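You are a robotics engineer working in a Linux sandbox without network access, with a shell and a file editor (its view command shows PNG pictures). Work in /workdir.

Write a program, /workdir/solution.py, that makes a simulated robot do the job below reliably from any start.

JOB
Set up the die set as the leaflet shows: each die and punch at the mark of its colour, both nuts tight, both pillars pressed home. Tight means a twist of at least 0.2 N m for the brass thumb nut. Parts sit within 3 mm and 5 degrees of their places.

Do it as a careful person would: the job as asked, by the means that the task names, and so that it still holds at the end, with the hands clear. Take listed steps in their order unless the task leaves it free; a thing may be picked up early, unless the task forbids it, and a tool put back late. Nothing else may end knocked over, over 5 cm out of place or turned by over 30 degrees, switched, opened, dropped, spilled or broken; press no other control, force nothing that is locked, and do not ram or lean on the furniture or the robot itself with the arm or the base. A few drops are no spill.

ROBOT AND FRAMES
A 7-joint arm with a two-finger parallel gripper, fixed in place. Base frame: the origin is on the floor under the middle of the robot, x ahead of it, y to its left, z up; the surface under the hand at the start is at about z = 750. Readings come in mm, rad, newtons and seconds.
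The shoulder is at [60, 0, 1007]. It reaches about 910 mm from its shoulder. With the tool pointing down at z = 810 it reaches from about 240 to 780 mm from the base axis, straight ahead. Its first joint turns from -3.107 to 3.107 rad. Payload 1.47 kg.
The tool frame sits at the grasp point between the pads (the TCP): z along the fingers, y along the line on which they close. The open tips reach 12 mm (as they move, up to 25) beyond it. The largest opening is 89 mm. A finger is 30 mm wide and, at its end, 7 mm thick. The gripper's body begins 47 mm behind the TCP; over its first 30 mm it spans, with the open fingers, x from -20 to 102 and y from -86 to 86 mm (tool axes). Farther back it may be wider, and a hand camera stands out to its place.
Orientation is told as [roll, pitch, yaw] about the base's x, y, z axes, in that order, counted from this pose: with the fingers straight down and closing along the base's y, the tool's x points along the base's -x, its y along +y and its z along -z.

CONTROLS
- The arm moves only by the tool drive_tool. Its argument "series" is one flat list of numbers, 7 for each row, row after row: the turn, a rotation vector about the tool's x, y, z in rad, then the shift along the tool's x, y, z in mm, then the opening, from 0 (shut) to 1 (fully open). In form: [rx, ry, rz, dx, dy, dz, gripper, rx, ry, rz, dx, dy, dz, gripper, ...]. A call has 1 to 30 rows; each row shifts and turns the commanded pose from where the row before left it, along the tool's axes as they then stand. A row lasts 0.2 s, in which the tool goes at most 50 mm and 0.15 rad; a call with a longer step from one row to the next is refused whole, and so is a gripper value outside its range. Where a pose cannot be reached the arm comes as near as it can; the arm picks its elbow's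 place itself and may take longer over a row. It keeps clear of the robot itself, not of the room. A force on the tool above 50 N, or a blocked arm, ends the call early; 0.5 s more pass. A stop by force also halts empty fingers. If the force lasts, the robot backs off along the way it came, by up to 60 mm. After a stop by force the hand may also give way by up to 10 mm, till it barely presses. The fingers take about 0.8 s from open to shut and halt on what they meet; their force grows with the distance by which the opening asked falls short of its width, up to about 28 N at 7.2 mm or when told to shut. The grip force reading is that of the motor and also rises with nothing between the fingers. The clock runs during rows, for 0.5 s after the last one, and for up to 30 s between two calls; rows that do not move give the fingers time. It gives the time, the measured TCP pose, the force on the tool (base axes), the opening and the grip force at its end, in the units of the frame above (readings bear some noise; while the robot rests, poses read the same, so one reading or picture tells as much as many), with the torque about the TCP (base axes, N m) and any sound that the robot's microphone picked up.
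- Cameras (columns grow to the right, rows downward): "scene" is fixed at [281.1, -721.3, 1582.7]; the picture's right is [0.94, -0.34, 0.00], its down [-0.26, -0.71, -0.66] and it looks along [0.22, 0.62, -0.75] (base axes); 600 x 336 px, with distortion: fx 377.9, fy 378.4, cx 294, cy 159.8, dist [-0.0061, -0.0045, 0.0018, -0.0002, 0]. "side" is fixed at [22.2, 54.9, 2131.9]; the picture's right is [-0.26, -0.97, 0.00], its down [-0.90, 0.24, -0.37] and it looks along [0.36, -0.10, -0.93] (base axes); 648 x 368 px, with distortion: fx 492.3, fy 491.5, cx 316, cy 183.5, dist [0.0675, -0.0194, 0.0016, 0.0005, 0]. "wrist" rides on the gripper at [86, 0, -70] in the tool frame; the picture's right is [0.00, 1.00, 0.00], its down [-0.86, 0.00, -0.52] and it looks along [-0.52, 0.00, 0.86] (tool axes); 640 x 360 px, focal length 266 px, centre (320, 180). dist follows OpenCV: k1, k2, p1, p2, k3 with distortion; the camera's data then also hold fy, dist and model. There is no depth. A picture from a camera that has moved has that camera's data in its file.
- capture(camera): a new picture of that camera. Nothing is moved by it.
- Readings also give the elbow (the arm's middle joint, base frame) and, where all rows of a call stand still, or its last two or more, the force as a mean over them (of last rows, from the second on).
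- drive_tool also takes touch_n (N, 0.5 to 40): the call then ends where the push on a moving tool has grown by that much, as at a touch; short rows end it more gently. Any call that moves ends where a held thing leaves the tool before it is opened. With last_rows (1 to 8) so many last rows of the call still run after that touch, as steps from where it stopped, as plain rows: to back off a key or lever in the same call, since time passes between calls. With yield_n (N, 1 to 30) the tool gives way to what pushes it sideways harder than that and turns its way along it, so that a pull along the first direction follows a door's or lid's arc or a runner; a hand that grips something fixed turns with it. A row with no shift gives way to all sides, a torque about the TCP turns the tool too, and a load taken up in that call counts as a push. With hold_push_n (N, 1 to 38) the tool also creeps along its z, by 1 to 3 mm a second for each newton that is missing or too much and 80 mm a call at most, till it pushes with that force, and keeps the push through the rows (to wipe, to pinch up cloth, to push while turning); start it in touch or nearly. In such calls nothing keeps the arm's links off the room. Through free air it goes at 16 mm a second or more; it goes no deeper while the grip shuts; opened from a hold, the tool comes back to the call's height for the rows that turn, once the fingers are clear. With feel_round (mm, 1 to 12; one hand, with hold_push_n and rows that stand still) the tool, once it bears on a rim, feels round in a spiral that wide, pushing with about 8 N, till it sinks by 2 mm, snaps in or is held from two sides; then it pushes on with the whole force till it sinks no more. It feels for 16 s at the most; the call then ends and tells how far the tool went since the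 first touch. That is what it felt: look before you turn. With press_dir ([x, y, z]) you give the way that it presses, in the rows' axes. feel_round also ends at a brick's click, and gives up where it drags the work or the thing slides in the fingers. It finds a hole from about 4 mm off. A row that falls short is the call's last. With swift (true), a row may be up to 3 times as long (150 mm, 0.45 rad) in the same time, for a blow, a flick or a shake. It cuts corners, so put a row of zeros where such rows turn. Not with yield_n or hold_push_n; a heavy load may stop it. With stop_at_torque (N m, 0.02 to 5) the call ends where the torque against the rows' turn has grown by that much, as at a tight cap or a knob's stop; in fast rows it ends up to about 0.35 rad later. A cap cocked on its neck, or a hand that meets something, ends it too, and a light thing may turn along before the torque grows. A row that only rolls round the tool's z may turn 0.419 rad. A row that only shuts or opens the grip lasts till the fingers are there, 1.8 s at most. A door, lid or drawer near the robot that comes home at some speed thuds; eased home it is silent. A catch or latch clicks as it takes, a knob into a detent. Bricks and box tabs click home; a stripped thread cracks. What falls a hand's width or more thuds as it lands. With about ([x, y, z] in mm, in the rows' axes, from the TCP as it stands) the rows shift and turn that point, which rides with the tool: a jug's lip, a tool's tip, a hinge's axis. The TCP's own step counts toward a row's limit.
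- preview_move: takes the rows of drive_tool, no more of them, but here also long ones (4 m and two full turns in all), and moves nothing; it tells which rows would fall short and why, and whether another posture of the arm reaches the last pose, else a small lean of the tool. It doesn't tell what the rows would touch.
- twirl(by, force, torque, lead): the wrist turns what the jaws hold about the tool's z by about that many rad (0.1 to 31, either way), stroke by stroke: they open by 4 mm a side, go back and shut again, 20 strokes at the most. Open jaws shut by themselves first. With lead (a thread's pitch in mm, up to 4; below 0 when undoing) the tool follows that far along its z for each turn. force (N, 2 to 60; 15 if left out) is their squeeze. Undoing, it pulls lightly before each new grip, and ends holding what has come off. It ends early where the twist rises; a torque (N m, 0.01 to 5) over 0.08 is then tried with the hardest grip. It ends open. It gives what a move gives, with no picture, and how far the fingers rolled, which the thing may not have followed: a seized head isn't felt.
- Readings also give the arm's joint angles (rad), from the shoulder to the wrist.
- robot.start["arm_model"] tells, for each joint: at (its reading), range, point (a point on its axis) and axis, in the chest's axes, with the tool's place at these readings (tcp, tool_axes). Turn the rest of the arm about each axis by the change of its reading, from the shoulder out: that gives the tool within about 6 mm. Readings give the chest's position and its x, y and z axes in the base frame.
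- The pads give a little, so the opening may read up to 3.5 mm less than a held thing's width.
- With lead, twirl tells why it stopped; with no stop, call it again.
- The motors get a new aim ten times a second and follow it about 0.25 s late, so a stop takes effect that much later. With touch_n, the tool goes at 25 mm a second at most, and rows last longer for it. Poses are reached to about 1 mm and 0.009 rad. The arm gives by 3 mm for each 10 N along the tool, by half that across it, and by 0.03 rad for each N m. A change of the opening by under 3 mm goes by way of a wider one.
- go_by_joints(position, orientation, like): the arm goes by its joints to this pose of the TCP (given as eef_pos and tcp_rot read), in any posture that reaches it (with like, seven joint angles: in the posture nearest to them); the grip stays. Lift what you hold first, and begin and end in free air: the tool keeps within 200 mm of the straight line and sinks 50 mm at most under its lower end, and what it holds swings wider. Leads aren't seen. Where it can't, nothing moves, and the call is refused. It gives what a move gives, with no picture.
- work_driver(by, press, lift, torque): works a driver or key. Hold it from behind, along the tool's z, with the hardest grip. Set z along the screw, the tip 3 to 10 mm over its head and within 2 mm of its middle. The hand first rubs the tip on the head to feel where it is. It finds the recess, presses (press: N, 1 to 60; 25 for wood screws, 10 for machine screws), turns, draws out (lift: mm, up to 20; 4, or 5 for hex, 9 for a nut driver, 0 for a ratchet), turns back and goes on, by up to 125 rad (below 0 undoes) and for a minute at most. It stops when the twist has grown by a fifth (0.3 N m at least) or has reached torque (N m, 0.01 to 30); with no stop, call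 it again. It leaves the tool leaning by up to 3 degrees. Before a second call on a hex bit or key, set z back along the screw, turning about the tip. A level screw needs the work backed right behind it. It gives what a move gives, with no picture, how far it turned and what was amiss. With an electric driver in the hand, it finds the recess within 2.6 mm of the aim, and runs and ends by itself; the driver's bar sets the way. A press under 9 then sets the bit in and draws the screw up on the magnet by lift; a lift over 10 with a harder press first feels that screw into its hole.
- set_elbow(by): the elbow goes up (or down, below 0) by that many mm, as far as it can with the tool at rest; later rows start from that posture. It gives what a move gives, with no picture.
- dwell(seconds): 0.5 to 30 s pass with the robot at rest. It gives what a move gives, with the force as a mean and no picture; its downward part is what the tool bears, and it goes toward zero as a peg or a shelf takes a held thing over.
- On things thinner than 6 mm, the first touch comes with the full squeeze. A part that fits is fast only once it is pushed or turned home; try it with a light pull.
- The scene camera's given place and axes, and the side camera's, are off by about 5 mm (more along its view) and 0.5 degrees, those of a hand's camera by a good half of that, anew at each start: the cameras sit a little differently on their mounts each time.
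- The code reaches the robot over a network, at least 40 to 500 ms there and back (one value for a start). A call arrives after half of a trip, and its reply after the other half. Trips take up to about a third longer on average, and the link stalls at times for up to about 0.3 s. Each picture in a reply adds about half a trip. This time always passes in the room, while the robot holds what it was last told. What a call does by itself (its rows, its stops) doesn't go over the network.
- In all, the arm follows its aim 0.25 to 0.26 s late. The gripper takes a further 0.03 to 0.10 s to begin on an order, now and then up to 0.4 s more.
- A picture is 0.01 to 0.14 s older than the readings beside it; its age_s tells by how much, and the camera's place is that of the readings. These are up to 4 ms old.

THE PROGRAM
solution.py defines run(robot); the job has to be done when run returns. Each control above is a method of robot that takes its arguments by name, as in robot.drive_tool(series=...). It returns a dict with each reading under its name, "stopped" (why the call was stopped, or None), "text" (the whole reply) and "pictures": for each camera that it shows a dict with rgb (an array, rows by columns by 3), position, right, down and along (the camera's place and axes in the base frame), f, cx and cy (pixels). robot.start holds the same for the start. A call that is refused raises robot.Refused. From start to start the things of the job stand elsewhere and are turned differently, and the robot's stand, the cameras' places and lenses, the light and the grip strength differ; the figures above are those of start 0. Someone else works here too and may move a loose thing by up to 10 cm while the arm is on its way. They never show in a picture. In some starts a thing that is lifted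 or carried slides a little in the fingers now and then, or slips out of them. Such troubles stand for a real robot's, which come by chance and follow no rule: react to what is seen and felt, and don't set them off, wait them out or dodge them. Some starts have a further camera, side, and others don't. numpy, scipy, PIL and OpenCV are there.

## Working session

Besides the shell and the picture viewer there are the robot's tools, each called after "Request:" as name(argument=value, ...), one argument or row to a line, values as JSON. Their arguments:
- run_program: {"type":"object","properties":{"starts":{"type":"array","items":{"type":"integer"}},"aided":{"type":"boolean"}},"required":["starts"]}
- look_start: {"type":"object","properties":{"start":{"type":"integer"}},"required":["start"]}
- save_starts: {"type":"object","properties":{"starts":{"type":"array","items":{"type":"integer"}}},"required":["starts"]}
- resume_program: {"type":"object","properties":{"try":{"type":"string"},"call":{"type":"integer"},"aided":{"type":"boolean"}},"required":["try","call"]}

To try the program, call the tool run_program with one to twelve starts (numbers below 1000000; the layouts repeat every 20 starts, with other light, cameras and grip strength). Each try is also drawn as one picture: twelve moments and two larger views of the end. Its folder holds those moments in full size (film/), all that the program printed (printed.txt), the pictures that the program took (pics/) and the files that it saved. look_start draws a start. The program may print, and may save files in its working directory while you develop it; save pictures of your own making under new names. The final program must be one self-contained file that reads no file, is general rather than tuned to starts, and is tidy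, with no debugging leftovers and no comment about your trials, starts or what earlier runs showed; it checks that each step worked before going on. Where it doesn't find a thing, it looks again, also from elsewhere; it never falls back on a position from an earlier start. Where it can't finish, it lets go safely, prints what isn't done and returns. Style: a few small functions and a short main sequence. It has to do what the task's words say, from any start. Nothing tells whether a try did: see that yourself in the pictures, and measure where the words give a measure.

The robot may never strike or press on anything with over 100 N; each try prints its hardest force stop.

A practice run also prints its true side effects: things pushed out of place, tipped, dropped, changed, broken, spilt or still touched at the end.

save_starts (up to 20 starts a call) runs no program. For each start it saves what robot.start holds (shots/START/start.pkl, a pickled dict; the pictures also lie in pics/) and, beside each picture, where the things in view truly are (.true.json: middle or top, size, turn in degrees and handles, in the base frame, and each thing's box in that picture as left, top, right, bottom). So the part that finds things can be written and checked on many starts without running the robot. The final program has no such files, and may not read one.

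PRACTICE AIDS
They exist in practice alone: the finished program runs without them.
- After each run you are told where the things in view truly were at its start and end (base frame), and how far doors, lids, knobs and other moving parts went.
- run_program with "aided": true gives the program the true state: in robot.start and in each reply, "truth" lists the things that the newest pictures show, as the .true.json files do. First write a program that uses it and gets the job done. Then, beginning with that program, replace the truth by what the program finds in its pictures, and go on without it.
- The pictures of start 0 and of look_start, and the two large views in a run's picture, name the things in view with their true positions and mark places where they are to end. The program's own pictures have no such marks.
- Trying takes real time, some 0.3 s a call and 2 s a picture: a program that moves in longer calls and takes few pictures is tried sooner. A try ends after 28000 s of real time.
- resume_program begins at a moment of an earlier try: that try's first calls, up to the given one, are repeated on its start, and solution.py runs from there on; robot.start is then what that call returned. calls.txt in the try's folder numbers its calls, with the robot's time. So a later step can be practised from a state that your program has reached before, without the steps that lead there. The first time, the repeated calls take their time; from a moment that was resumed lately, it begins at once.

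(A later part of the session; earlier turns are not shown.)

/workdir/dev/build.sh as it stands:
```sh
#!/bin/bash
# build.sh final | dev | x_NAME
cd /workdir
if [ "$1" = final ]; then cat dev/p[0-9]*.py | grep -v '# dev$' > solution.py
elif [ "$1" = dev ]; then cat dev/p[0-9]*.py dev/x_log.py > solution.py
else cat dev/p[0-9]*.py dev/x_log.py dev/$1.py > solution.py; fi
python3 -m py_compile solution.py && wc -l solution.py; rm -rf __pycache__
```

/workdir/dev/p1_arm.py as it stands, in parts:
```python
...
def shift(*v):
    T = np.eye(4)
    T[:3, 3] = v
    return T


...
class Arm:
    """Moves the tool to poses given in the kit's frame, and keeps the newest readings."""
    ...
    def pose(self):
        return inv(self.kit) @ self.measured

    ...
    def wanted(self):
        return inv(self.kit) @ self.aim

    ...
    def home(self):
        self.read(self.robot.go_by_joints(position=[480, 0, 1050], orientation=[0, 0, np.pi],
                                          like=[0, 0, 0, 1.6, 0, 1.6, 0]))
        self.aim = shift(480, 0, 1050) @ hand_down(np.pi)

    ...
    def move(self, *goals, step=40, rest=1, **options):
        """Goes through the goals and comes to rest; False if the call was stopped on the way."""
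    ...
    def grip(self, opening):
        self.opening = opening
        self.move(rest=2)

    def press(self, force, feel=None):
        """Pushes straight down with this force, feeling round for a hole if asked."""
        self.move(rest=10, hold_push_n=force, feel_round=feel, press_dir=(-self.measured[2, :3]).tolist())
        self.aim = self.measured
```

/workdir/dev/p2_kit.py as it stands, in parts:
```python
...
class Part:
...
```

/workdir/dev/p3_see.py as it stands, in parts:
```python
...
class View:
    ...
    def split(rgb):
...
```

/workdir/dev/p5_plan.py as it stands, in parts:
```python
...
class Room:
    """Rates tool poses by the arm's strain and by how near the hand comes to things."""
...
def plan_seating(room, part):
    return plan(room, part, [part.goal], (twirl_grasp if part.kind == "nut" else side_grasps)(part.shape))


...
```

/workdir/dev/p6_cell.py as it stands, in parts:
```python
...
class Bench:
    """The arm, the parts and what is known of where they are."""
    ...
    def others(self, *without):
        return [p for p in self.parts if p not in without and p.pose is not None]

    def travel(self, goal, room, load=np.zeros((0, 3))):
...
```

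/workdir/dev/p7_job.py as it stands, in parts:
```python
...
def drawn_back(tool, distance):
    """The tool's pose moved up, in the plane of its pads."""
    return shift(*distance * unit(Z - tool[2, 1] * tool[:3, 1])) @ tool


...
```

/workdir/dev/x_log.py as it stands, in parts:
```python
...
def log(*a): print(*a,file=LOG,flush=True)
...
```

Request:
run_program(
  starts=[1,8],
  aided=true,
)

```text
start 1: the program ran to its end; ended at 1605 s after 715 calls; force stops 0; side effects: none; picture: runs/015_start1/film.png
truly, at the start (base frame, mm): red die middle [474.0, 359.0, 777.0], turned 79.0 degrees; stripper sleeve middle [499.0, 476.0, 762.0], turned -96.0 degrees; red punch middle [629.0, 327.0, 771.0], turned 14.0 degrees; yellow die middle [441.0, 245.0, 762.0], turned -89.0 degrees; stripper sleeve middle [738.0, 399.0, 774.0], turned -175.0 degrees; yellow punch middle [690.0, 452.0, 788.0], turned -54.0 degrees; green die middle [580.0, 450.0, 777.0], turned -83.0 degrees; stripper sleeve middle [446.0, 86.0, 762.0], turned 119.0 degrees; green punch middle [673.0, 258.0, 788.0], turned -36.0 degrees; blue die middle [508.0, 315.0, 777.0], turned -74.0 degrees; stripper sleeve middle [440.0, 313.0, 762.0], turned 156.0 degrees; blue punch middle [675.0, 362.0, 788.0], turned 28.0 degrees; guide plate middle [524.0, -227.0, 778.0], turned -90.0 degrees; spacer ring middle [442.0, -40.0, 759.0], turned 94.0 degrees; spacer ring middle [747.0, -98.0, 771.0], turned 93.0 degrees; striker plate middle [524.0, 55.0, 791.0], turned -90.0 degrees
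truly, at the end (base frame, mm): red die middle [662.0, 110.0, 783.0], turned 3.0 degrees; stripper sleeve middle [499.0, 476.0, 762.0], turned -96.0 degrees; red punch middle [629.0, 328.0, 771.0], turned 14.0 degrees; yellow die middle [663.0, 73.0, 783.0], turned 6.0 degrees; stripper sleeve middle [738.0, 399.0, 774.0], turned -175.0 degrees; yellow punch middle [690.0, 452.0, 788.0], turned -54.0 degrees; green die middle [663.0, 38.0, 783.0], turned -170.0 degrees; stripper sleeve middle [446.0, 86.0, 762.0], turned 119.0 degrees; green punch middle [673.0, 258.0, 788.0], turned -36.0 degrees; blue die middle [663.0, 2.0, 783.0], turned -154.0 degrees; stripper sleeve middle [440.0, 313.0, 762.0], turned 156.0 degrees; blue punch middle [675.0, 362.0, 788.0], turned 28.0 degrees; guide plate middle [663.0, 55.0, 812.0], turned 90.0 degrees; spacer ring middle [663.0, -32.0, 795.0], turned -170.0 degrees; striker plate middle [524.0, 55.0, 791.0], turned -90.0 degrees; brass thumb nut middle [662.0, -33.0, 823.0], turned -87.0 degrees
pillar: the arm fell short
pillar: the arm fell short
pillar: the arm fell short
pillar: the arm fell short
pillar: the arm fell short
pillar: the arm fell short
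pillar: the fingers met something
pillar: it has moved
pillar: the arm fell short
pillar: the arm fell short
pillar: it has moved
pillar: it has moved
Stopped: too many tries. Not done: pillar, pillar, sleeve, sleeve, sleeve, sleeve, red punch, yellow punch, green punch, blue punch, striker plate

start 8: the program ran to its end; ended at 1984 s after 722 calls; force stops 0; side effects: none; picture: runs/015_start8/film.png
truly, at the start (base frame, mm): red die middle [631.0, 268.0, 777.0], turned -42.0 degrees; stripper sleeve middle [549.0, -163.0, 774.0], turned 30.0 degrees; red punch middle [651.0, 163.0, 771.0], turned -144.0 degrees; yellow die middle [554.0, 139.0, 777.0], turned 20.0 degrees; stripper sleeve middle [439.0, 138.0, 762.0], turned -132.0 degrees; yellow punch middle [697.0, 363.0, 776.0], turned 138.0 degrees; green die middle [568.0, 349.0, 777.0], turned -179.0 degrees; stripper sleeve middle [644.0, 325.0, 774.0], turned -170.0 degrees; green punch middle [740.0, 138.0, 788.0], turned 69.0 degrees; blue die middle [527.0, 210.0, 777.0], turned -90.0 degrees; stripper sleeve middle [750.0, 302.0, 774.0], turned -147.0 degrees; blue punch middle [788.0, 227.0, 776.0], turned -93.0 degrees; guide plate middle [524.0, -327.0, 778.0], turned -90.0 degrees; spacer ring middle [435.0, -8.0, 759.0], turned 74.0 degrees; spacer ring middle [661.0, -272.0, 771.0], turned 111.0 degrees; striker plate middle [457.0, -86.0, 782.0], turned 10.0 degrees
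truly, at the end (base frame, mm): red die middle [663.0, 9.0, 783.0], turned -98.0 degrees; stripper sleeve middle [549.0, -163.0, 774.0], turned 30.0 degrees; red punch middle [651.0, 163.0, 771.0], turned -144.0 degrees; yellow die middle [662.0, -27.0, 783.0], turned -65.0 degrees; stripper sleeve middle [439.0, 138.0, 762.0], turned -132.0 degrees; yellow punch middle [697.0, 363.0, 776.0], turned 138.0 degrees; green die middle [663.0, -62.0, 783.0], turned 99.0 degrees; stripper sleeve middle [644.0, 325.0, 774.0], turned -170.0 degrees; green punch middle [740.0, 138.0, 788.0], turned 69.0 degrees; blue die middle [662.0, -99.0, 783.0], turned -173.0 degrees; stripper sleeve middle [750.0, 302.0, 774.0], turned -147.0 degrees; blue punch middle [788.0, 227.0, 776.0], turned -93.0 degrees; guide plate middle [663.0, -44.0, 812.0], turned 90.0 degrees; spacer ring middle [662.0, -133.0, 795.0], turned 158.0 degrees; spacer ring middle [662.0, 43.0, 795.0], turned -144.0 degrees; striker plate middle [455.0, -86.0, 782.0], turned 10.0 degrees
spacer: it has moved
spacer: it has moved
pillar: the arm fell short
pillar: the arm fell short
pillar: the arm fell short
pillar: the arm fell short
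pillar: the arm fell short
pillar: the arm fell short
pillar: the arm fell short
pillar: the arm fell short
pillar: the arm fell short
pillar: the arm fell short
pillar: it has moved
pillar: it has moved
Stopped: too many tries. Not done: pillar, pillar, sleeve, sleeve, sleeve, sleeve, red punch, yellow punch, green punch, blue punch, striker plate
```

```bash
cd /workdir && cat runs/015_start1/log.txt | cut -c1-220 | head -190
```

```text
kit [661.9  54.9 750.5] [ 0.   0.  -0.5] ['red', 'yellow', 'green', 'blue'] 0.77
  bar guide plate 0.63 [-137.8 -282.    20.4]
  bar striker plate 0.75 [-137.8   -0.2   19.8]
  lumps red [([-188.0, 304.0, 37.0], {'die': 0.87, 'punch': 0.56}), ([-27.0, 254.0, 25.0], {'die': 0.53, 'punch': 0.85}), ([-38.0, 56.0, 28.0], {'die': 0.33, 'punch': 0.39})]
  lumps orange [([-216.0, 31.0, 12.0], {'sleeve': 0.92}), ([-222.0, 258.0, 12.0], {'sleeve': 0.92}), ([-163.0, 421.0, 12.0], {'sleeve': 0.91}), ([76.0, 344.0, 24.0], {'sleeve': 0.9})]
  lumps yellow [([-49.0, -395.0, 22.0], {'die': 0.55, 'nut': 0.92, 'punch': 0.75}), ([28.0, 397.0, 58.0], {'die': 0.38, 'nut': 0.58, 'punch': 0.91}), ([-55.0, -312.0, 22.0], {'die': 0.47, 'nut': 0.82, 'punch': 0.61}), ([
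  lumps green [([11.0, 203.0, 58.0], {'die': 0.4, 'punch': 0.82}), ([-82.0, 394.0, 37.0], {'die': 0.79, 'punch': 0.5}), ([-38.0, -18.0, 31.0], {'die': 0.35, 'punch': 0.36})]
  lumps blue [([13.0, 307.0, 58.0], {'die': 0.43, 'punch': 0.85}), ([-154.0, 260.0, 37.0], {'die': 0.84, 'punch': 0.56}), ([-38.0, -55.0, 31.0], {'die': 0.34, 'punch': 0.42})]
  lumps dark [([-219.0, -95.0, 9.0], {'spacer': 0.86}), ([85.0, -153.0, 21.0], {'spacer': 0.75}), ([-163.0, 421.0, 8.0], {'spacer': 0.5}), ([-35.0, 52.0, 43.0], {'spacer': 0.38})]
[142s p24 cpu39 wall90] yellow die inspect 0.78 [-205.8  189.6   12.6] tilt 90 true[-0.3  0.4 -1.1] 90
  plan 5.4 w 24.8 pitch 65.0 lean 27.0 65.0 to [-260.  190.    0.] 1.0
  before grip 0.91 [-0.4  0.3  0. ]
   at take 156.7 [-1.4  0.2  0.3] F [-0.3  0.1 -0.2] gap 32.0  
   gripped 158.0 [-1.4  0.1  0.3] F [ 0.1 -0.1  0. ] gap 24.8  
  in hand p26 0.94 [ 1.3  0.  -1.1] rot -0.1 gap 24.8 | tilt 90 true[-0.3  0.5 -1.2] 90
  in hand p27 0.96 [ 0.7  0.  -0.3] rot 0.3 gap 24.8 | tilt 0 true[ 0.7 -0.9  0.5] 1
   down 178.2 [-0.5 -0.  -0.6] F [-0.7 -1.2  0.4] gap 24.8 stopped in row 4: the force on the tool changed by as much as was aske 
[199s p30 cpu41 wall118] yellow die inspect 0.87 [-260.4  189.2   -1. ] tilt 0 true[ 0.4 -0.2  0.5] 0
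  plan 0.4 w 24.8 pitch 0.0 lean 0.0 0.0 to [ 0. 18. 18.] 1.0
  before grip 0.89 [-0.   0.1  0. ]
   at take 208.8 [-0.3 -0.1  0.6] F [ 0.5 -0.3  0. ] gap 32.0  
   gripped 210.2 [-0.3  0.2  0.8] F [-0.1  0.4  0.3] gap 24.8  
  in hand p32 0.94 [ 1.6  0.  -1.9] rot 0.2 gap 24.8 | tilt 0 true[ 0.5 -0.3  0.5] 0
  in hand p33 0.95 [ 2.  -0.  -2.5] rot -0.9 gap 24.8 | tilt 0 true[0.1 0.4 0.8] 0
   down 224.3 [ 0.1  0.2 -1. ] F [-0.8  0.   0.4] gap 24.8 stopped in row 11: the force on the tool changed by as much as was ask 
[228s p34 cpu42 wall133] yellow die after 0.87 [ 0.8 18.3 18. ] tilt 0 true[-0.8 -0.2 -0.5] 0
[244s p37 cpu43 wall140] red die inspect 0.91 [-188.1  304.    12. ] tilt 0 true[-0.   0.1 -0.5] 0
  plan 0.4 w 24.8 pitch 0.0 lean 0.0 0.0 to [ 0. 54. 18.] 1.0
  before grip 0.86 [0.5 0.  0. ]
   at take 254.2 [-0.4 -0.1 -0.3] F [-0.4  0.1  0.2] gap 31.6  
   gripped 255.6 [-0.4 -0.  -0.4] F [-0.   0.1  0.1] gap 24.8  
  in hand p39 0.90 [ 1.7 -0.  -1.5] rot 1.3 gap 24.8 | tilt 0 true[-0.   0.1 -0.5] 0
  in hand p40 0.94 [ 1.3 -0.  -1.2] rot -0.5 gap 24.8 | tilt 0 true[ 0.2 -0.4 -0.7] 0
   down 270.5 [ 0.   0.2 -0.2] F [ 0.9 -0.7  0.2] gap 24.8 stopped in row 11: the force on the tool changed by as much as was ask 
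[275s p41 cpu44 wall157] red die after 0.88 [ 0.2 54.3 18. ] tilt 0 true[-0.1 -0.2 -0.5] 0
[291s p44 cpu45 wall165] green die inspect 0.80 [-82.1 394.9  10.8] tilt 0 true[-0.   0.2  0.7] 0
  plan 0.7 w 24.8 pitch 5.0 lean 5.0 5.0 to [  0. -18.  18.] 1.0
  before grip 0.77 [-0.4 -0.1  0. ]
   at take 300.4 [-1.6  1.1  2. ] F [ 0.2 -0.4  0.1] gap 31.6  
   gripped 302.1 [-1.5  0.9  2.1] F [ 0.2 -0.4  0.3] gap 24.9  
  in hand p46 0.82 [ 1.4  0.  -2.5] rot -0.0 gap 24.9 | tilt 0 true[ 0.1 -0.9  0.7] 2
  in hand p47 0.85 [ 1.2 -0.  -2.2] rot -0.3 gap 24.9 | tilt 0 true[0.1 0.3 1.1] 2
   down 317.6 [ 0.5  0.5 -1.3] F [0.1 0.3 0.6] gap 24.9 stopped in row 12: the force on the tool changed by as much as was ask 
[322s p48 cpu47 wall182] green die after 0.75 [  0.4 -17.6  18. ] tilt 0 true[-0.3 -0.3 -0.5] 0
[337s p51 cpu48 wall189] blue die inspect 0.88 [-154.1  259.9   12. ] tilt 0 true[ 0.   0.1 -0.5] 0
  plan 0.4 w 24.8 pitch 0.0 lean 0.0 0.0 to [  0. -54.  18.] 1.0
  before grip 0.86 [ 0.6 -0.   0. ]
   at take 347.2 [-0.3 -0.1 -1.6] F [-0.3 -0.1 -0.7] gap 32.0  
   gripped 348.6 [-0.4 -0.2 -1.5] F [ 0.2 -0.3  0. ] gap 24.8  
  in hand p53 0.87 [ 1.6 -0.  -1. ] rot 0.5 gap 24.8 | tilt 0 true[ 0.   0.4 -0.5] 0
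  in hand p54 0.90 [ 1.4  0.  -1. ] rot -0.5 gap 24.8 | tilt 0 true[-0.4  0.1 -0.4] 0
   down 362.3 [0.1 0.4 0.1] F [-0.3  0.  -0.5] gap 24.8 stopped in row 11: the force on the tool changed by as much as was ask 
[366s p55 cpu49 wall206] blue die after 0.83 [  0.3 -53.5  18. ] tilt 0 true[-0.3 -0.4 -0.5] 0
[381s p58 cpu50 wall212] spacer inspect 0.68 [  85.  -152.7   11.4] tilt 0 true[ 0.2 -0.2  0.1] 0
  plan 0.7 w 20 pitch 10.0 lean 10.0 10.0 to [ 0. 88. 36.] 1.0
  before grip 0.76 [-0.  -0.3  0. ]
   at take 390.7 [ 0.5  1.2 -0.4] F [-0.2  0.3  0. ] gap 26.6  
   gripped 392.1 [ 0.4  1.2 -0.5] F [-0.2 -0.5 -0.1] gap 19.0  
  in hand p60 0.72 [ 1.3 -0.  -1.6] rot -1.9 gap 19.0 | tilt 0 true[ 0.5 -0.3  0.1] 0
  in hand p61 0.82 [-0.2  0.  -0. ] rot -1.9 gap 18.5 | tilt 0 true[-0.5  0.4 -0.1] 0
   down 409.0 [-0.1  0.3 -0.7] F [-0.4 -0.1 -0.7] gap 18.5 stopped in row 22: the force on the tool changed by as much as was ask 
[413s p62 cpu51 wall234] spacer after 0.81 [-0.3 88.6 36. ] tilt 0 true[ 0.3 -0.5 -0.5] 0
[429s p65 cpu52 wall241] spacer inspect 0.91 [-219.9  -94.9   -1.2] tilt 0 true[ 0.1 -0.1  0.7] 0
  plan 0.6 w 20 pitch 0.0 lean 0.0 0.0 to [  0. -88.  36.] 1.0
  before grip 0.94 [-0.7 -0.1  0. ]
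   at take 437.8 [ 0.8 -0.2 -0.1] F [0.1 0.4 1.2] gap 26.1  
   gripped 439.0 [ 0.7 -0.3 -0.2] F [ 0.1 -0.1  0.1] gap 19.9  
  in hand p67 0.89 [-1.1 -0.  -0.2] rot -0.8 gap 19.9 | tilt 0 true[-0.   0.2  0.7] 0
  in hand p68 0.89 [-1.1 -0.  -0.2] rot -1.3 gap 19.9 | tilt 0 true[-0.   0.2  1.2] 0
   down 453.6 [ 0.6  0.4 -1.2] F [-0.7  0.6  0.4] gap 19.9 stopped in row 22: the force on the tool changed by as much as was ask 
[458s p69 cpu53 wall259] spacer after 0.75 [  0.6 -87.3  36. ] tilt 0 true[-0.5 -0.6 -0.5] 0
[475s p72 cpu53 wall266] guide plate inspect 0.69 [-137.8 -281.8   20.2] tilt 0 true[ 0.  -0.2 -0.7] 0
  plan 0.1 w 48 pitch 0.0 lean 0.0 0.0 to [ 0.  0. 54.] 1.0
  before grip 0.82 [ 0.1 -0.4  0. ]
   at take 486.5 [ 1.8  0.  -1. ] F [0.3 0.1 1.1] gap 54.8  
   gripped 488.2 [ 1.3  0.1 -1. ] F [-0.4  0.1  0.2] gap 48.3  
  in hand p74 0.78 [1.8 0.  0.2] rot 0.2 gap 48.3 | tilt 0 true[-0.3 -0.1 -0.7] 0
  in hand p75 0.74 [ 1.8 -0.   0.5] rot 0.3 gap 48.3 | tilt 0 true[ 0.3  0.8 -0.8] 0
   down 504.1 [ 0.3  0.9 25. ] F [-0.5 -1.9 -2.1] gap 48.3 stopped in row 5: the force on the tool changed by as much as was aske 
   felt 507.5 [0.4 0.  0.5] F [-0.7 -1.5  0.7] gap 48.3 stopped in row 10: it sank and bears again, or is held from two sides; ['the tool went since the first touch: [-0.1, -0.7, -24.8]']
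[512s p76 cpu54 wall293] guide plate after 0.81 [ 0.7  0.2 54. ] tilt 0 true[-0.7 -0.1 -0.5] 0
[535s p80 cpu55 wall303] nut inspect 0.93 [ -49.  -394.9   12.2] tilt 0
  plan 0.0 w 25.4 pitch 0.0 lean 0.0 0.0 to [ 0. 88. 66.] 1.0
  before grip 0.62 [-0.1  0.   0. ]
   at take 544.4 [-0.7 -0.9 -0. ] F [-0.3 -0.8 -0.5] gap 32.3  
   gripped 545.8 [-0.7 -0.9 -0.2] F [0.1 0.1 0.2] gap 26.0  
  in hand p82 0.99 [ 2.8 -0.  -3.7] rot -0.5 gap 26.0 | tilt 0
  in hand p83 0.99 [ 1.8 -0.  -2.9] rot -2.0 gap 26.0 | tilt 0
   down 559.4 [ 0.  -0.1  7.5] F [1.  0.3 0.5] gap 26.0 stopped in row 6: the force on the tool changed by as much as was aske 
   twirl 620.6 [ -0.4  87.5 102.8] F [ 0.1 -0.1  0. ] gap 38.6  ['fingers rolled: 17.977']
   twirl 680.2 [  0.1  87.9 100.3] F [ 0.2 -0.1  0. ] gap 38.6  ['fingers rolled: 15.708']
   twirl 723.4 [-0.8 87.6 99.7] F [ 0.   0.  -0.1] gap 38.4 the twist at the wrist rose to the torque asked for ['fingers rolled: 4.52']
[726s p84 cpu56 wall499] nut after 0.52 [ 0.2 88.1 66. ] tilt 0
[743s p87 cpu57 wall507] nut inspect 0.76 [ -55.1 -311.9   12.2] tilt 0
  plan 0.0 w 25.4 pitch 0.0 lean 0.0 0.0 to [  0. -88.  66.] 1.0
  before grip 0.95 [-0.3  0.3  0. ]
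   at take 752.7 [1.6 0.4 0.3] F [ 0.5  0.2 -0.8] gap 32.4  
   gripped 753.9 [1.5 0.4 0.3] F [-0.  -0.3  0.1] gap 26.0  
  in hand p89 0.97 [ 3.2  0.  -3.5] rot 0.2 gap 26.0 | tilt 0
  in hand p90 0.99 [ 2.1  0.  -2.7] rot -1.7 gap 26.0 | tilt 0
   down 765.8 [-0.  -0.1  7.9] F [ 0.3  0.2 -0.3] gap 26.0 stopped in row 6: the force on the tool changed by as much as was aske 
   twirl 827.1 [  0.6 -87.8 103.4] F [-0.  -0.1 -0.2] gap 39.1  ['fingers rolled: 18.326']
   twirl 886.4 [ -0.6 -88.1 100.6] F [ 0.1 -0.2  0.1] gap 39.1  ['fingers rolled: 15.708']
   twirl 955.9 [ -0.3 -87.4  97.9] F [-0.3 -0.2 -0. ] gap 38.4 the twist at the wrist rose to the torque asked for ['fingers rolled: 7.662']
[959s p91 cpu57 wall700] nut after 0.89 [  0.1 -88.5  66. ] tilt 0
[978s p94 cpu58 wall708] pillar inspect 0.67 [  34.9 -245.2    9.3] tilt 0
  plan 0.1 w 14 pitch 5.0 lean 5.0 5.0 to [ -0. 122.  20.] 1.0
  before grip 0.67 [-0.3  0.2  0. ]
   at take 986.8 [ 0.5  0.8 -0.4] F [ 0.9  0.3 -0.5] gap 20.1  
   gripped 988.2 [0.6 0.9 0.4] F [ 0.1 -0.1 -0.1] gap 14.1  
  in hand p96 0.83 [-4.1 -0.  -0.3] rot 2.9 gap 14.1 | tilt 0
  in hand p97 0.83 [-4.3  0.  -0.2] rot 2.2 gap 14.1 | tilt 0
   down 1002.9 [-1.4  0.3  5. ] F [ 0.3 -0.1 -5.5] gap 14.1 stopped in row 8: the force on the tool changed by as much as was aske 
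   felt 1020.1 [ 1.8  2.4 -3.3] F [-0.1 -0.9  6.3] gap 13.5 stopped in row 10: it sank and bears again, or is held from two sides; ['the tool went since the first touch: [2.1, 1.7, -6.0]', 'heard: snap']
   pressed 1022.6 [ 4.9  3.  -3.9] F [-3.  -3.1 14. ] gap 13.5  
   pulled 1024.0 [ 4.6  2.8 -4. ] F [-2.6 -3.4 15.1] gap 13.5  
   pressed 1026.6 [ 4.7  2.9 -4. ] F [-3.8 -3.7 16.4] gap 13.5  
TROUBLE pillar the arm fell short
   trouble 1030.2 [  1.7 124.9 128.6] F [ 0.1 -0.4 -0.1] gap 19.2  
[1047s p100 cpu59 wall768] pillar inspect 0.69 [ -0.2 122.   18.7] tilt 2
  plan 0.1 w 14 pitch 0.0 lean 2.0 0.0 to [ -0. 122.  20.] 1.0
  before grip 0.77 [-0.7 -0.7  0. ]
   at take 1056.8 [ 0.1 -0.6  0.1] F [-0.5  0.1  0.2] gap 20.8  
   gripped 1058.0 [ 0.  -0.5  0.2] F [-0.3  0.   0.1] gap 13.8  
  in hand p102 0.79 [-1.8 -0.   4.4] rot -0.5 gap 13.8 | tilt 2
  in hand p103 0.82 [-6.   0.   1.2] rot 4.2 gap 13.8 | tilt 0
   down 1070.7 [0.8 0.3 6.2] F [ 0.1  0.2 -4.7] gap 13.8 stopped in row 8: the force on the tool changed by as much as was aske 
   felt 1087.5 [ 2.9  2.2 -1.8] F [-0.5 -0.6  6.2] gap 13.6 stopped in row 10: it sank and bears again, or is held from two sides; ['the tool went since the first touch: [0.8, 1.9, -5.8]', 'heard: snap']
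   pressed 1090.0 [ 4.9  2.5 -2.5] F [-3.  -2.6 13.9] gap 13.6  
   pulled 1091.4 [ 4.7  2.3 -2.6] F [-2.2 -3.  13.3] gap 13.6  
   pressed 1094.0 [ 4.8  2.4 -2.6] F [-3.6 -3.3 16.2] gap 13.6  
TROUBLE pillar the arm fell short
   trouble 1097.6 [  2.5 125.5 129.5] F [ 0.5 -0.3  0.6] gap 19.2  
[1115s p106 cpu61 wall827] pillar inspect 0.70 [  35.2 -314.7   12. ] tilt 0
  plan 0.2 w 14 pitch 10.0 lean 10.0 10.0 to [  -0. -122.   20.] 1.0
  before grip 0.7 [ 1. -0.  0.]
   at take 1124.3 [-0.5 -0.3 -1. ] F [-0.5  0.5 -0.2] gap 21.4  
   gripped 1125.7 [-0.5 -0.3 -1. ] F [-0.2 -0.1  0.1] gap 13.7  
  in hand p108 0.89 [-5.7  0.   3.9] rot 2.7 gap 13.7 | tilt 0
  in hand p109 0.84 [-3.1  0.   1.5] rot 1.1 gap 13.7 | tilt 0
   down 1138.5 [-0.1  0.1  7.1] F [-0.5  0.6 -5.7] gap 13.7 stopped in row 7: the force on the tool changed by as much as was aske 
   felt 1155.1 [0.6 1.6 0.1] F [-0.2  0.4  6.2] gap 13.6 stopped in row 10: it sank and bears again, or is held from two sides; ['the tool went since the first touch: [-0.8, 1.2, -5.7]', 'heard: snap']
   pressed 1157.7 [ 2.6  1.4 -0.8] F [-4.1 -0.5 14.1] gap 13.6  
   pulled 1159.2 [ 2.4  1.6 -0.8] F [-2.9 -0.6 13.4] gap 13.6  
   pressed 1161.8 [ 2.6  1.5 -0.8] F [-4.6 -1.  16.4] gap 13.6  
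TROUBLE pillar the arm fell short
   trouble 1165.4 [  -2.1 -119.8  130.2] F [-0.3  0.2 -1. ] gap 19.3  
[1181s p112 cpu62 wall893] pillar inspect 0.65 [   0.  -121.9   18.6] tilt 2
  plan 0.1 w 14 pitch 0.0 lean 2.0 0.0 to [  -0. -122.   20.] 1.0
  before grip 0.79 [-0.9 -0.4  0. ]
   at take 1191.3 [ 0.4  0.6 -0.1] F [-0.3  0.6  0. ] gap 21.5  
   gripped 1192.6 [ 0.3  0.6 -0.1] F [-0.1  0.   0.1] gap 13.6  
  in hand p114 0.83 [-1.8  0.   3.2] rot -1.3 gap 13.6 | tilt 3
  in hand p115 0.79 [-4.6  0.   0. ] rot 3.0 gap 13.6 | tilt 0
   down 1204.2 [0.4 0.4 6.2] F [ 0.7 -0.3 -4.4] gap 13.6 stopped in row 8: the force on the tool changed by as much as was aske 
   felt 1221.7 [-1.9 -2.1 -1.4] F [-0.4  0.3  6.2] gap 13.9 stopped in row 10: it sank and bears again, or is held from two sides; ['the tool went since the first touch: [-3.9, -2.4, -5.2]', 'heard: snap']
   pressed 1224.3 [ 0.8 -1.3 -2.5] F [-2.7  1.2 13.8] gap 13.9  
   pulled 1225.7 [ 0.9 -1.6 -2.5] F [-2.2  0.9 14.5] gap 13.9  
   pressed 1228.3 [ 1.2 -1.6 -2.5] F [-3.   0.9 16.3] gap 13.9  
TROUBLE pillar the arm fell short
   trouble 1231.9 [  -0.8 -125.1  128.9] F [-0.4  0.4 -0.2] gap 19.0  
[1249s p118 cpu64 wall951] pillar inspect 0.70 [  0.7 122.4  19.3] tilt 1
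  plan 0.1 w 14 pitch 0.0 lean 1.0 0.0 to [ -0. 122.  20.] 1.0
  before grip 0.77 [-0.7 -0.6  0. ]
   at take 1258.9 [0.2 0.1 0.3] F [-0.6 -1.   0.2] gap 21.5  
   gripped 1260.3 [0.2 0.1 0.5] F [-0.1  0.1  0.1] gap 14.1  
  in hand p120 0.80 [-1.1 -0.  -1.5] rot 0.6 gap 14.1 | tilt 2
  in hand p121 0.77 [-4.  -0.   0.6] rot 2.5 gap 14.1 | tilt 0
   down 1272.8 [-0.3  0.3  7.1] F [ 0.2 -0.2 -4.2] gap 14.1 stopped in row 8: the force on the tool changed by as much as was aske 
   felt 1289.3 [-1.1 -1.8 -1. ] F [-0.4 -0.4  6.1] gap 13.7 stopped in row 10: it sank and bears again, or is held from two sides; ['the tool went since the first touch: [-2.4, -2.4, -5.7]', 'heard: snap']
   pressed 1291.9 [ 1.5 -0.9 -2.3] F [-2.3 -0.5 13.6] gap 13.7  
   pulled 1293.2 [ 1.2 -0.8 -2.3] F [-1.4 -0.8 13.3] gap 13.7  
   pressed 1295.8 [ 1.2 -0.7 -2.3] F [-2.  -0.9 16.3] gap 13.7  
TROUBLE pillar the arm fell short
   trouble 1299.0 [ -1.2 119.6 129. ] F [0.1 0.2 0.7] gap 19.0  
[1316s p124 cpu65 wall1011] pillar inspect 0.68 [  0.2 122.   18.2] tilt 1
  plan 0.1 w 14 pitch 0.0 lean 1.0 0.0 to [ -0. 122.  20.] 1.0
  before grip 0.77 [-0.4  0.9  0. ]
   at take 1325.5 [0.6 0.5 1.1] F [-0.1  0.6  0.1] gap 21.1  
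   gripped 1326.7 [0.3 0.6 0.8] F [-0.5 -0.1  0.2] gap 13.8  
  in hand p126 0.85 [-4.3  0.   7. ] rot 3.0 gap 13.8 | tilt 1
  in hand p127 0.65 [-6.5  0.   8.2] rot 3.0 gap 13.8 | tilt 0
   down 1339.1 [ 0.2 -0.4  5.7] F [ 0.1  0.8 -4.5] gap 13.8 stopped in row 7: the force on the tool changed by as much as was aske 
   felt 1356.5 [ 2.3 -2.7 -1.5] F [-0.1  0.4  6.1] gap 13.4  ['the tool went since the first touch: [1.4, -2.5, -5.3]', 'heard: snap']
   pressed 1359.0 [ 2.5 -2.6 -2.6] F [-1.9  4.7 14.9] gap 13.4  
   pulled 1360.4 [ 2.3 -2.3 -2.6] F [-1.5  5.3 14.1] gap 13.4  
   pressed 1363.0 [ 2.3 -2.3 -2.6] F [-1.9  4.4 16.5] gap 13.4  
TROUBLE pillar the arm fell short
   trouble 1366.2 [  0.9 114.2 127.1] F [-0.8  2.7 -1.7] gap 19.7  
[1382s p130 cpu67 wall1073] pillar inspect 0.65 [  -0.4 -122.3   14.1] tilt 1
```

View /workdir/runs/015_start1/film.png

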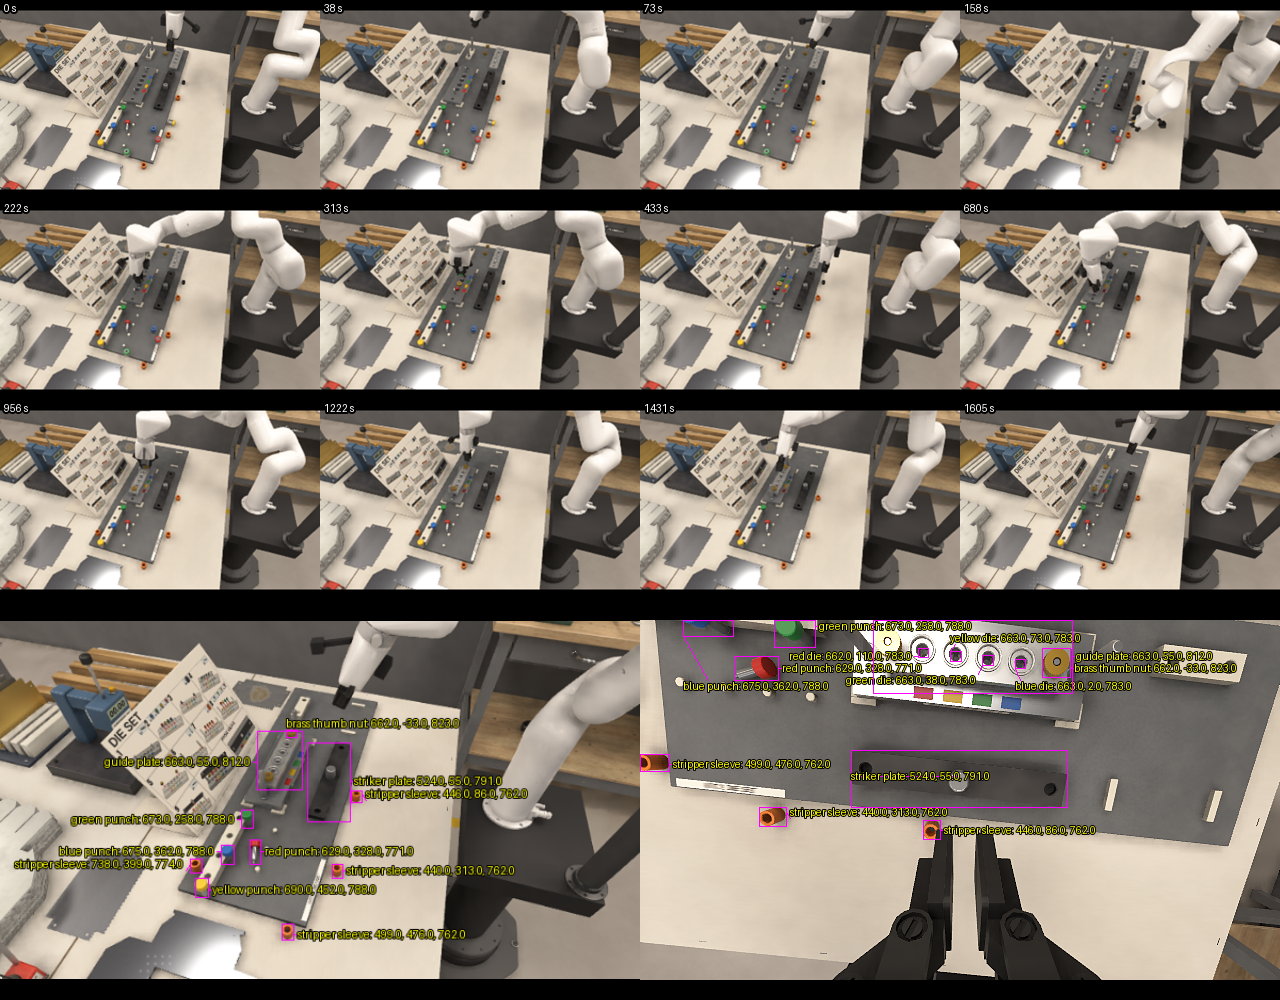

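```bash
cd /workdir && ls runs/015_start1 | head; grep -n -E " 10(0|1|2|3)[0-9]\.[0-9]" runs/015_start1/calls.txt | cut -c1-260 | head -20; grep -n -A3 -B8 "spacer it has moved" runs/015_start8/log.txt | cut -c1-200; grep -E "down|felt|after" runs/015_start8/log.txt | cut -c1-200 | head -30
```

```text
calls.txt
film
film.png
log.txt
pics
printed.txt
solution.py
395:395 1000.7 s drive_tool
396:396 1002.9 s drive_tool
397:397 1020.1 s drive_tool
398:398 1022.6 s drive_tool
399:399 1024.0 s drive_tool
400:400 1026.6 s drive_tool
401:401 1028.6 s drive_tool
402:402 1030.2 s drive_tool
403:403 1032.2 s drive_tool
404:404 1035.0 s drive_tool
405:405 1036.0 s set_elbow
406:406 1037.4 s drive_tool
407:407 1037.4 s capture
408:408 1039.8 s drive_tool
41-   gripped 343.8 [-0.9 -0.2  1.1] F [-0.1  0.5  0.2] gap 24.8  
42-  in hand p47 0.92 [ 2.4  0.  -3.2] rot 0.0 gap 24.8 | tilt 0 true[0.2 0.6 0.1] 0
43-  in hand p48 0.93 [ 1.6  0.  -2.3] rot -0.6 gap 24.8 | tilt 0 true[ 0.3 -0.8  0.6] 0
44-   down 361.6 [-0.4 -0.2 -1.1] F [ 0.1  0.2 -0.4] gap 24.8 stopped in row 12: the force on the tool changed by as much as was ask 
45-[367s p49 cpu44 wall195] blue die after 0.80 [ -0.2 -53.8  18. ] tilt 0 true[ 0.5 -0.  -1.1] 0
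46-[385s p52 cpu45 wall203] spacer inspect 0.64 [  -0.9 -226.8   12.2] tilt 0 true[ 0.3 -0.  -1.4] 0
47-  plan 0.6 w 20 pitch 5.0 lean 5.0 5.0 to [ 0. 88. 36.] 1.0
48-  before grip 0.2 [ 0.1 -0.1  0. ]
49:TROUBLE spacer it has moved
50-   trouble 391.2 [  -2.2 -225.7   86.9] F [-0.9  0.7 -0.3] gap 26.8  
51-[409s p56 cpu47 wall214] spacer inspect 0.65 [  -1.3 -227.    10.9] tilt 0 true[ 0.6  0.2 -0. ] 0
52-  plan 0.7 w 20 pitch 5.0 lean 5.0 5.0 to [-0. 88. 36.] 1.0
53-  before grip 0.18 [-0.4  0.4  0. ]
54:TROUBLE spacer it has moved
55-   trouble 415.2 [  -2.9 -226.8   88.2] F [ 0.1  0.9 -0.2] gap 26.6  
56-[435s p60 cpu48 wall225] spacer inspect 0.88 [-227.    36.9   -1.3] tilt 0 true[0.3 0.2 0.2] 0
57-  plan 0.6 w 20 pitch 0.0 lean 0.0 0.0 to [  0. -88.  36.] 1.0
   down 200.2 [ 0.2 -0.2 -1.1] F [0.1 0.2 0.9] gap 24.8 stopped in row 12: the force on the tool changed by as much as was ask 
[205s p28 cpu39 wall115] red die after 0.94 [ 0.4 53.6 18. ] tilt 0 true[-0.1  0.6 -1.1] 0
   down 251.8 [-0.2  0.2  0.1] F [-0.7  0.5  1. ] gap 24.8 stopped in row 10: the force on the tool changed by as much as was ask 
[257s p35 cpu40 wall142] yellow die after 0.89 [-0.2 18.1 18. ] tilt 0 true[ 0.5  0.1 -1.1] 0
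   down 307.2 [ 0.2 -0.1 -1.3] F [0.3 0.5 0.1] gap 24.9 stopped in row 10: the force on the tool changed by as much as was ask 
[312s p42 cpu42 wall169] green die after 0.76 [  0.5 -17.6  18. ] tilt 0 true[-0.2 -0.2 -1.1] 0
   down 361.6 [-0.4 -0.2 -1.1] F [ 0.1  0.2 -0.4] gap 24.8 stopped in row 12: the force on the tool changed by as much as was ask 
[367s p49 cpu44 wall195] blue die after 0.80 [ -0.2 -53.8  18. ] tilt 0 true[ 0.5 -0.  -1.1] 0
   down 464.8 [ 0.1  0.1 -1.5] F [-0.8  0.5  1.2] gap 18.1 stopped in row 23: the force on the tool changed by as much as was ask 
[470s p64 cpu49 wall246] spacer after 0.81 [  0.2 -87.7  36. ] tilt 0 true[ 0.1 -0.1 -1.1] 0
   down 520.9 [-0.3 -0.5 -1.2] F [ 1.1 -0.3  0.4] gap 19.7 stopped in row 22: the force on the tool changed by as much as was ask 
[526s p71 cpu51 wall275] spacer after 0.83 [-0.5 88.3 36. ] tilt 0 true[-0.3 -0.2 -1.1] 0
   down 579.6 [0.4 0.  0.1] F [ 0.5 -1.  -1.9] gap 48.0 stopped in row 15: the force on the tool changed by as much as was ask 
[585s p78 cpu53 wall310] guide plate after 0.83 [ 0.7  1.1 54. ] tilt 0 true[-0.4 -0.9 -1.1] 0
   down 636.0 [ 0.5 -0.2  7.2] F [1.  0.2 0.6] gap 25.6 stopped in row 8: the force on the tool changed by as much as was aske 
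[798s p86 cpu55 wall519] nut after 0.86 [ 0.4 87.9 66. ] tilt 0
   down 855.5 [-1.7 -0.2  0.1] F [0.3 0.7 0.2] gap 26.2 stopped in row 4: the force on the tool changed by as much as was aske 
   down 907.2 [ 1.1  0.3 13. ] F [ 0.2  0.6 -0.1] gap 25.2 stopped in row 4: the force on the tool changed by as much as was aske 
   felt 923.0 [1.4 0.3 3.9] F [-0.6 -0.3  7.2] gap 25.2 stopped in row 10: it sank and bears again, or is held from two sides; ['the tool went since the first touch: [1.2, 0.2, -3.7]']
[1188s p101 cpu58 wall876] nut after 0.89 [ -0.2 -87.8  66. ] tilt 0
   down 1233.3 [-1.1  0.2  3.5] F [ 0.2 -0.2 -5. ] gap 13.6 stopped in row 10: the force on the tool changed by as much as was ask 
   felt 1250.9 [-1.5  2.2 -4.3] F [0.  0.  6.2] gap 13.9 stopped in row 10: it sank and bears again, or is held from two sides; ['the tool went since the first touch: [-1.9, 1.8, -5.5]', 'heard: snap'
   down 1305.2 [ 2.2  0.2 14.5] F [0.1 0.3 0.3] gap 13.5 stopped in row 5: the force on the tool changed by as much as was aske 
   felt 1315.5 [ 1.1 -3.7  2.4] F [-0.6  0.   5.9] gap 13.5 stopped in row 10: it sank and bears again, or is held from two sides; ['the tool went since the first touch: [-1.2, -3.8, -12.0]']
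   down 1373.4 [-0.  -0.1  7.9] F [ 0.   0.  -3.4] gap 13.9 stopped in row 8: the force on the tool changed by as much as was aske 
   felt 1391.2 [-2.5 -0.1 -0.2] F [-1.1  0.7  6.1] gap 13.9  ['the tool went since the first touch: [-3.8, 0.3, -6.2]']
   down 1449.0 [ 1.  -0.   6.3] F [-0.2 -0.7 -5.2] gap 13.6 stopped in row 8: the force on the tool changed by as much as was aske 
   felt 1466.7 [-2.3 -0.1 -0.2] F [-0.8  0.9  6.2] gap 14.0  ['the tool went since the first touch: [-4.6, 0.0, -4.8]']
   down 1521.8 [0.1 0.4 4.8] F [-0.5  0.  -5.6] gap 13.6 stopped in row 8: the force on the tool changed by as much as was aske 
   felt 1538.2 [-0.3  1.7 -2.3] F [-0.3 -0.3  6.2] gap 13.7 stopped in row 10: it sank and bears again, or is held from two sides; ['the tool went since the first touch: [-1.9, 1.2, -5.7]', 'heard: sn
```

```bash
cd /workdir && cat >> dev/x_log.py <<'E'
ALL=open('all.txt','a')
_read=Arm.read
def _rd(self,r):
    _read(self,r)
    print(r['t'],'at',self.pose[:3,3],'aim',self.wanted[:3,3] if hasattr(self,'aim') else '','F',self.force,'T',r['ft_torque'],'gap',self.gap,'q',np.array(r['joint angles']),(r.get('stopped') or '')[:150],[l for l in r['text'].split('\n') if l.startswith(('heard','fingers rolled','the tool'))] or '',file=ALL,flush=True)
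    return r
Arm.read=_rd
E
cat > dev/x_pil.py <<'E'

def run(robot):
    b=Bench(robot); a=b.arm; a.home()
    a.kit=shift(662,55,750.3)
    p=Part("pillar","dark",shift(0,122,20),shift(35,-245,12)); q=Part("pillar","dark",shift(0,-122,20),shift(35,-315,12)); b.parts=[p,q]
    def st(tag): log(tag,a.reply['t'],'at',a.pose[:3,3],'aim',a.wanted[:3,3],'F',a.force,a.gap,a.reply['stopped'],[l for l in a.reply['text'].split('\n') if l.startswith(('heard','the tool'))])
    def mv(*g,**k):
        try: a.move(*g,**k)
        except Trouble as t: log('T',t)
    for part in (p,q):
        room=Room(a,b.others(part)); pl=plan_seating(room,part)
        a.opening=21; b.travel(drawn_back(pl.take,45),room); a.move(pl.take,step=4); a.grip(0); st('grip')
        a.move(shift(0,0,70)@a.wanted,step=8); a.move(shift(0,0,70)@pl.leave); a.move(shift(0,0,22)@pl.leave,step=5); st('hover')
        log('leave',pl.leave[:3,3])
        if part is p:
            a.move(shift(0,0,-6)@pl.leave,step=2.5,touch_n=5); st('touch'); log(a.reply['text'])
            a.press(18); st('press'); log(a.reply['text'])
            mv(rest=2); st('rest')
            for i in range(6):
                mv(shift(0,0,2)@a.wanted,rest=3); st('up2')
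            a.press(18); st('press')
            a.grip(19); st('open'); log(a.reply['text'])
            for i in range(4):
                mv(shift(0,0,8)@a.wanted,step=5); st('up8')
            log(a.reply['text'])
        else:
            for n in (5,12,20):
                mv(shift(0,0,-12)@pl.leave,step=1.5,touch_n=n); st(f'touch{n}')
                mv(rest=3); st('rest')
            for i in range(4):
                mv(shift(0,0,1)@a.wanted,rest=3); st('up1')
            for i in range(8):
                mv(shift(0,0,-2)@a.wanted,rest=3); st('down2')
            for i in range(4):
                mv(shift(0,0,2)@a.wanted,rest=3); st('up2')
            a.grip(19); st('open')
            mv(shift(0,0,40)@a.wanted,step=5); st('up')
E
dev/build.sh x_pil
```

```text
1150 solution.py
```

Request:
run_program(
  starts=[1],
  aided=true,
)

```text
start 1: the program ran to its end; ended at 102 s after 54 calls; force stops 0; side effects: none; picture: runs/016_start1/film.png
truly, at the start (base frame, mm): red die middle [474.0, 359.0, 777.0], turned 79.0 degrees; stripper sleeve middle [499.0, 476.0, 762.0], turned -96.0 degrees; red punch middle [629.0, 327.0, 771.0], turned 14.0 degrees; yellow die middle [441.0, 245.0, 762.0], turned -89.0 degrees; stripper sleeve middle [738.0, 399.0, 774.0], turned -175.0 degrees; yellow punch middle [690.0, 452.0, 788.0], turned -54.0 degrees; green die middle [580.0, 450.0, 777.0], turned -83.0 degrees; stripper sleeve middle [446.0, 86.0, 762.0], turned 119.0 degrees; green punch middle [673.0, 258.0, 788.0], turned -36.0 degrees; blue die middle [508.0, 315.0, 777.0], turned -74.0 degrees; stripper sleeve middle [440.0, 313.0, 762.0], turned 156.0 degrees; blue punch middle [675.0, 362.0, 788.0], turned 28.0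 degrees; guide plate middle [524.0, -227.0, 778.0], turned -90.0 degrees; spacer ring middle [442.0, -40.0, 759.0], turned 94.0 degrees; spacer ring middle [747.0, -98.0, 771.0], turned 93.0 degrees; striker plate middle [524.0, 55.0, 791.0], turned -90.0 degrees
truly, at the end (base frame, mm): red die middle [474.0, 359.0, 777.0], turned 79.0 degrees; stripper sleeve middle [499.0, 476.0, 762.0], turned -96.0 degrees; red punch middle [629.0, 328.0, 771.0], turned 14.0 degrees; yellow die middle [441.0, 245.0, 762.0], turned -89.0 degrees; stripper sleeve middle [738.0, 399.0, 774.0], turned -175.0 degrees; yellow punch middle [690.0, 452.0, 788.0], turned -54.0 degrees; green die middle [580.0, 450.0, 777.0], turned -83.0 degrees; stripper sleeve middle [446.0, 86.0, 762.0], turned 119.0 degrees; green punch middle [673.0, 258.0, 788.0], turned -36.0 degrees; blue die middle [508.0, 315.0, 777.0], turned -74.0 degrees; stripper sleeve middle [440.0, 313.0, 762.0], turned 156.0 degrees; blue punch middle [675.0, 362.0, 788.0], turned 28.0 degrees; guide plate middle [524.0, -227.0, 778.0], turned -90.0 degrees; spacer ring middle [442.0, -40.0, 759.0], turned 94.0 degrees; spacer ring middle [747.0, -98.0, 771.0], turned 93.0 degrees; striker plate middle [524.0, 55.0, 791.0], turned -90.0 degrees
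```

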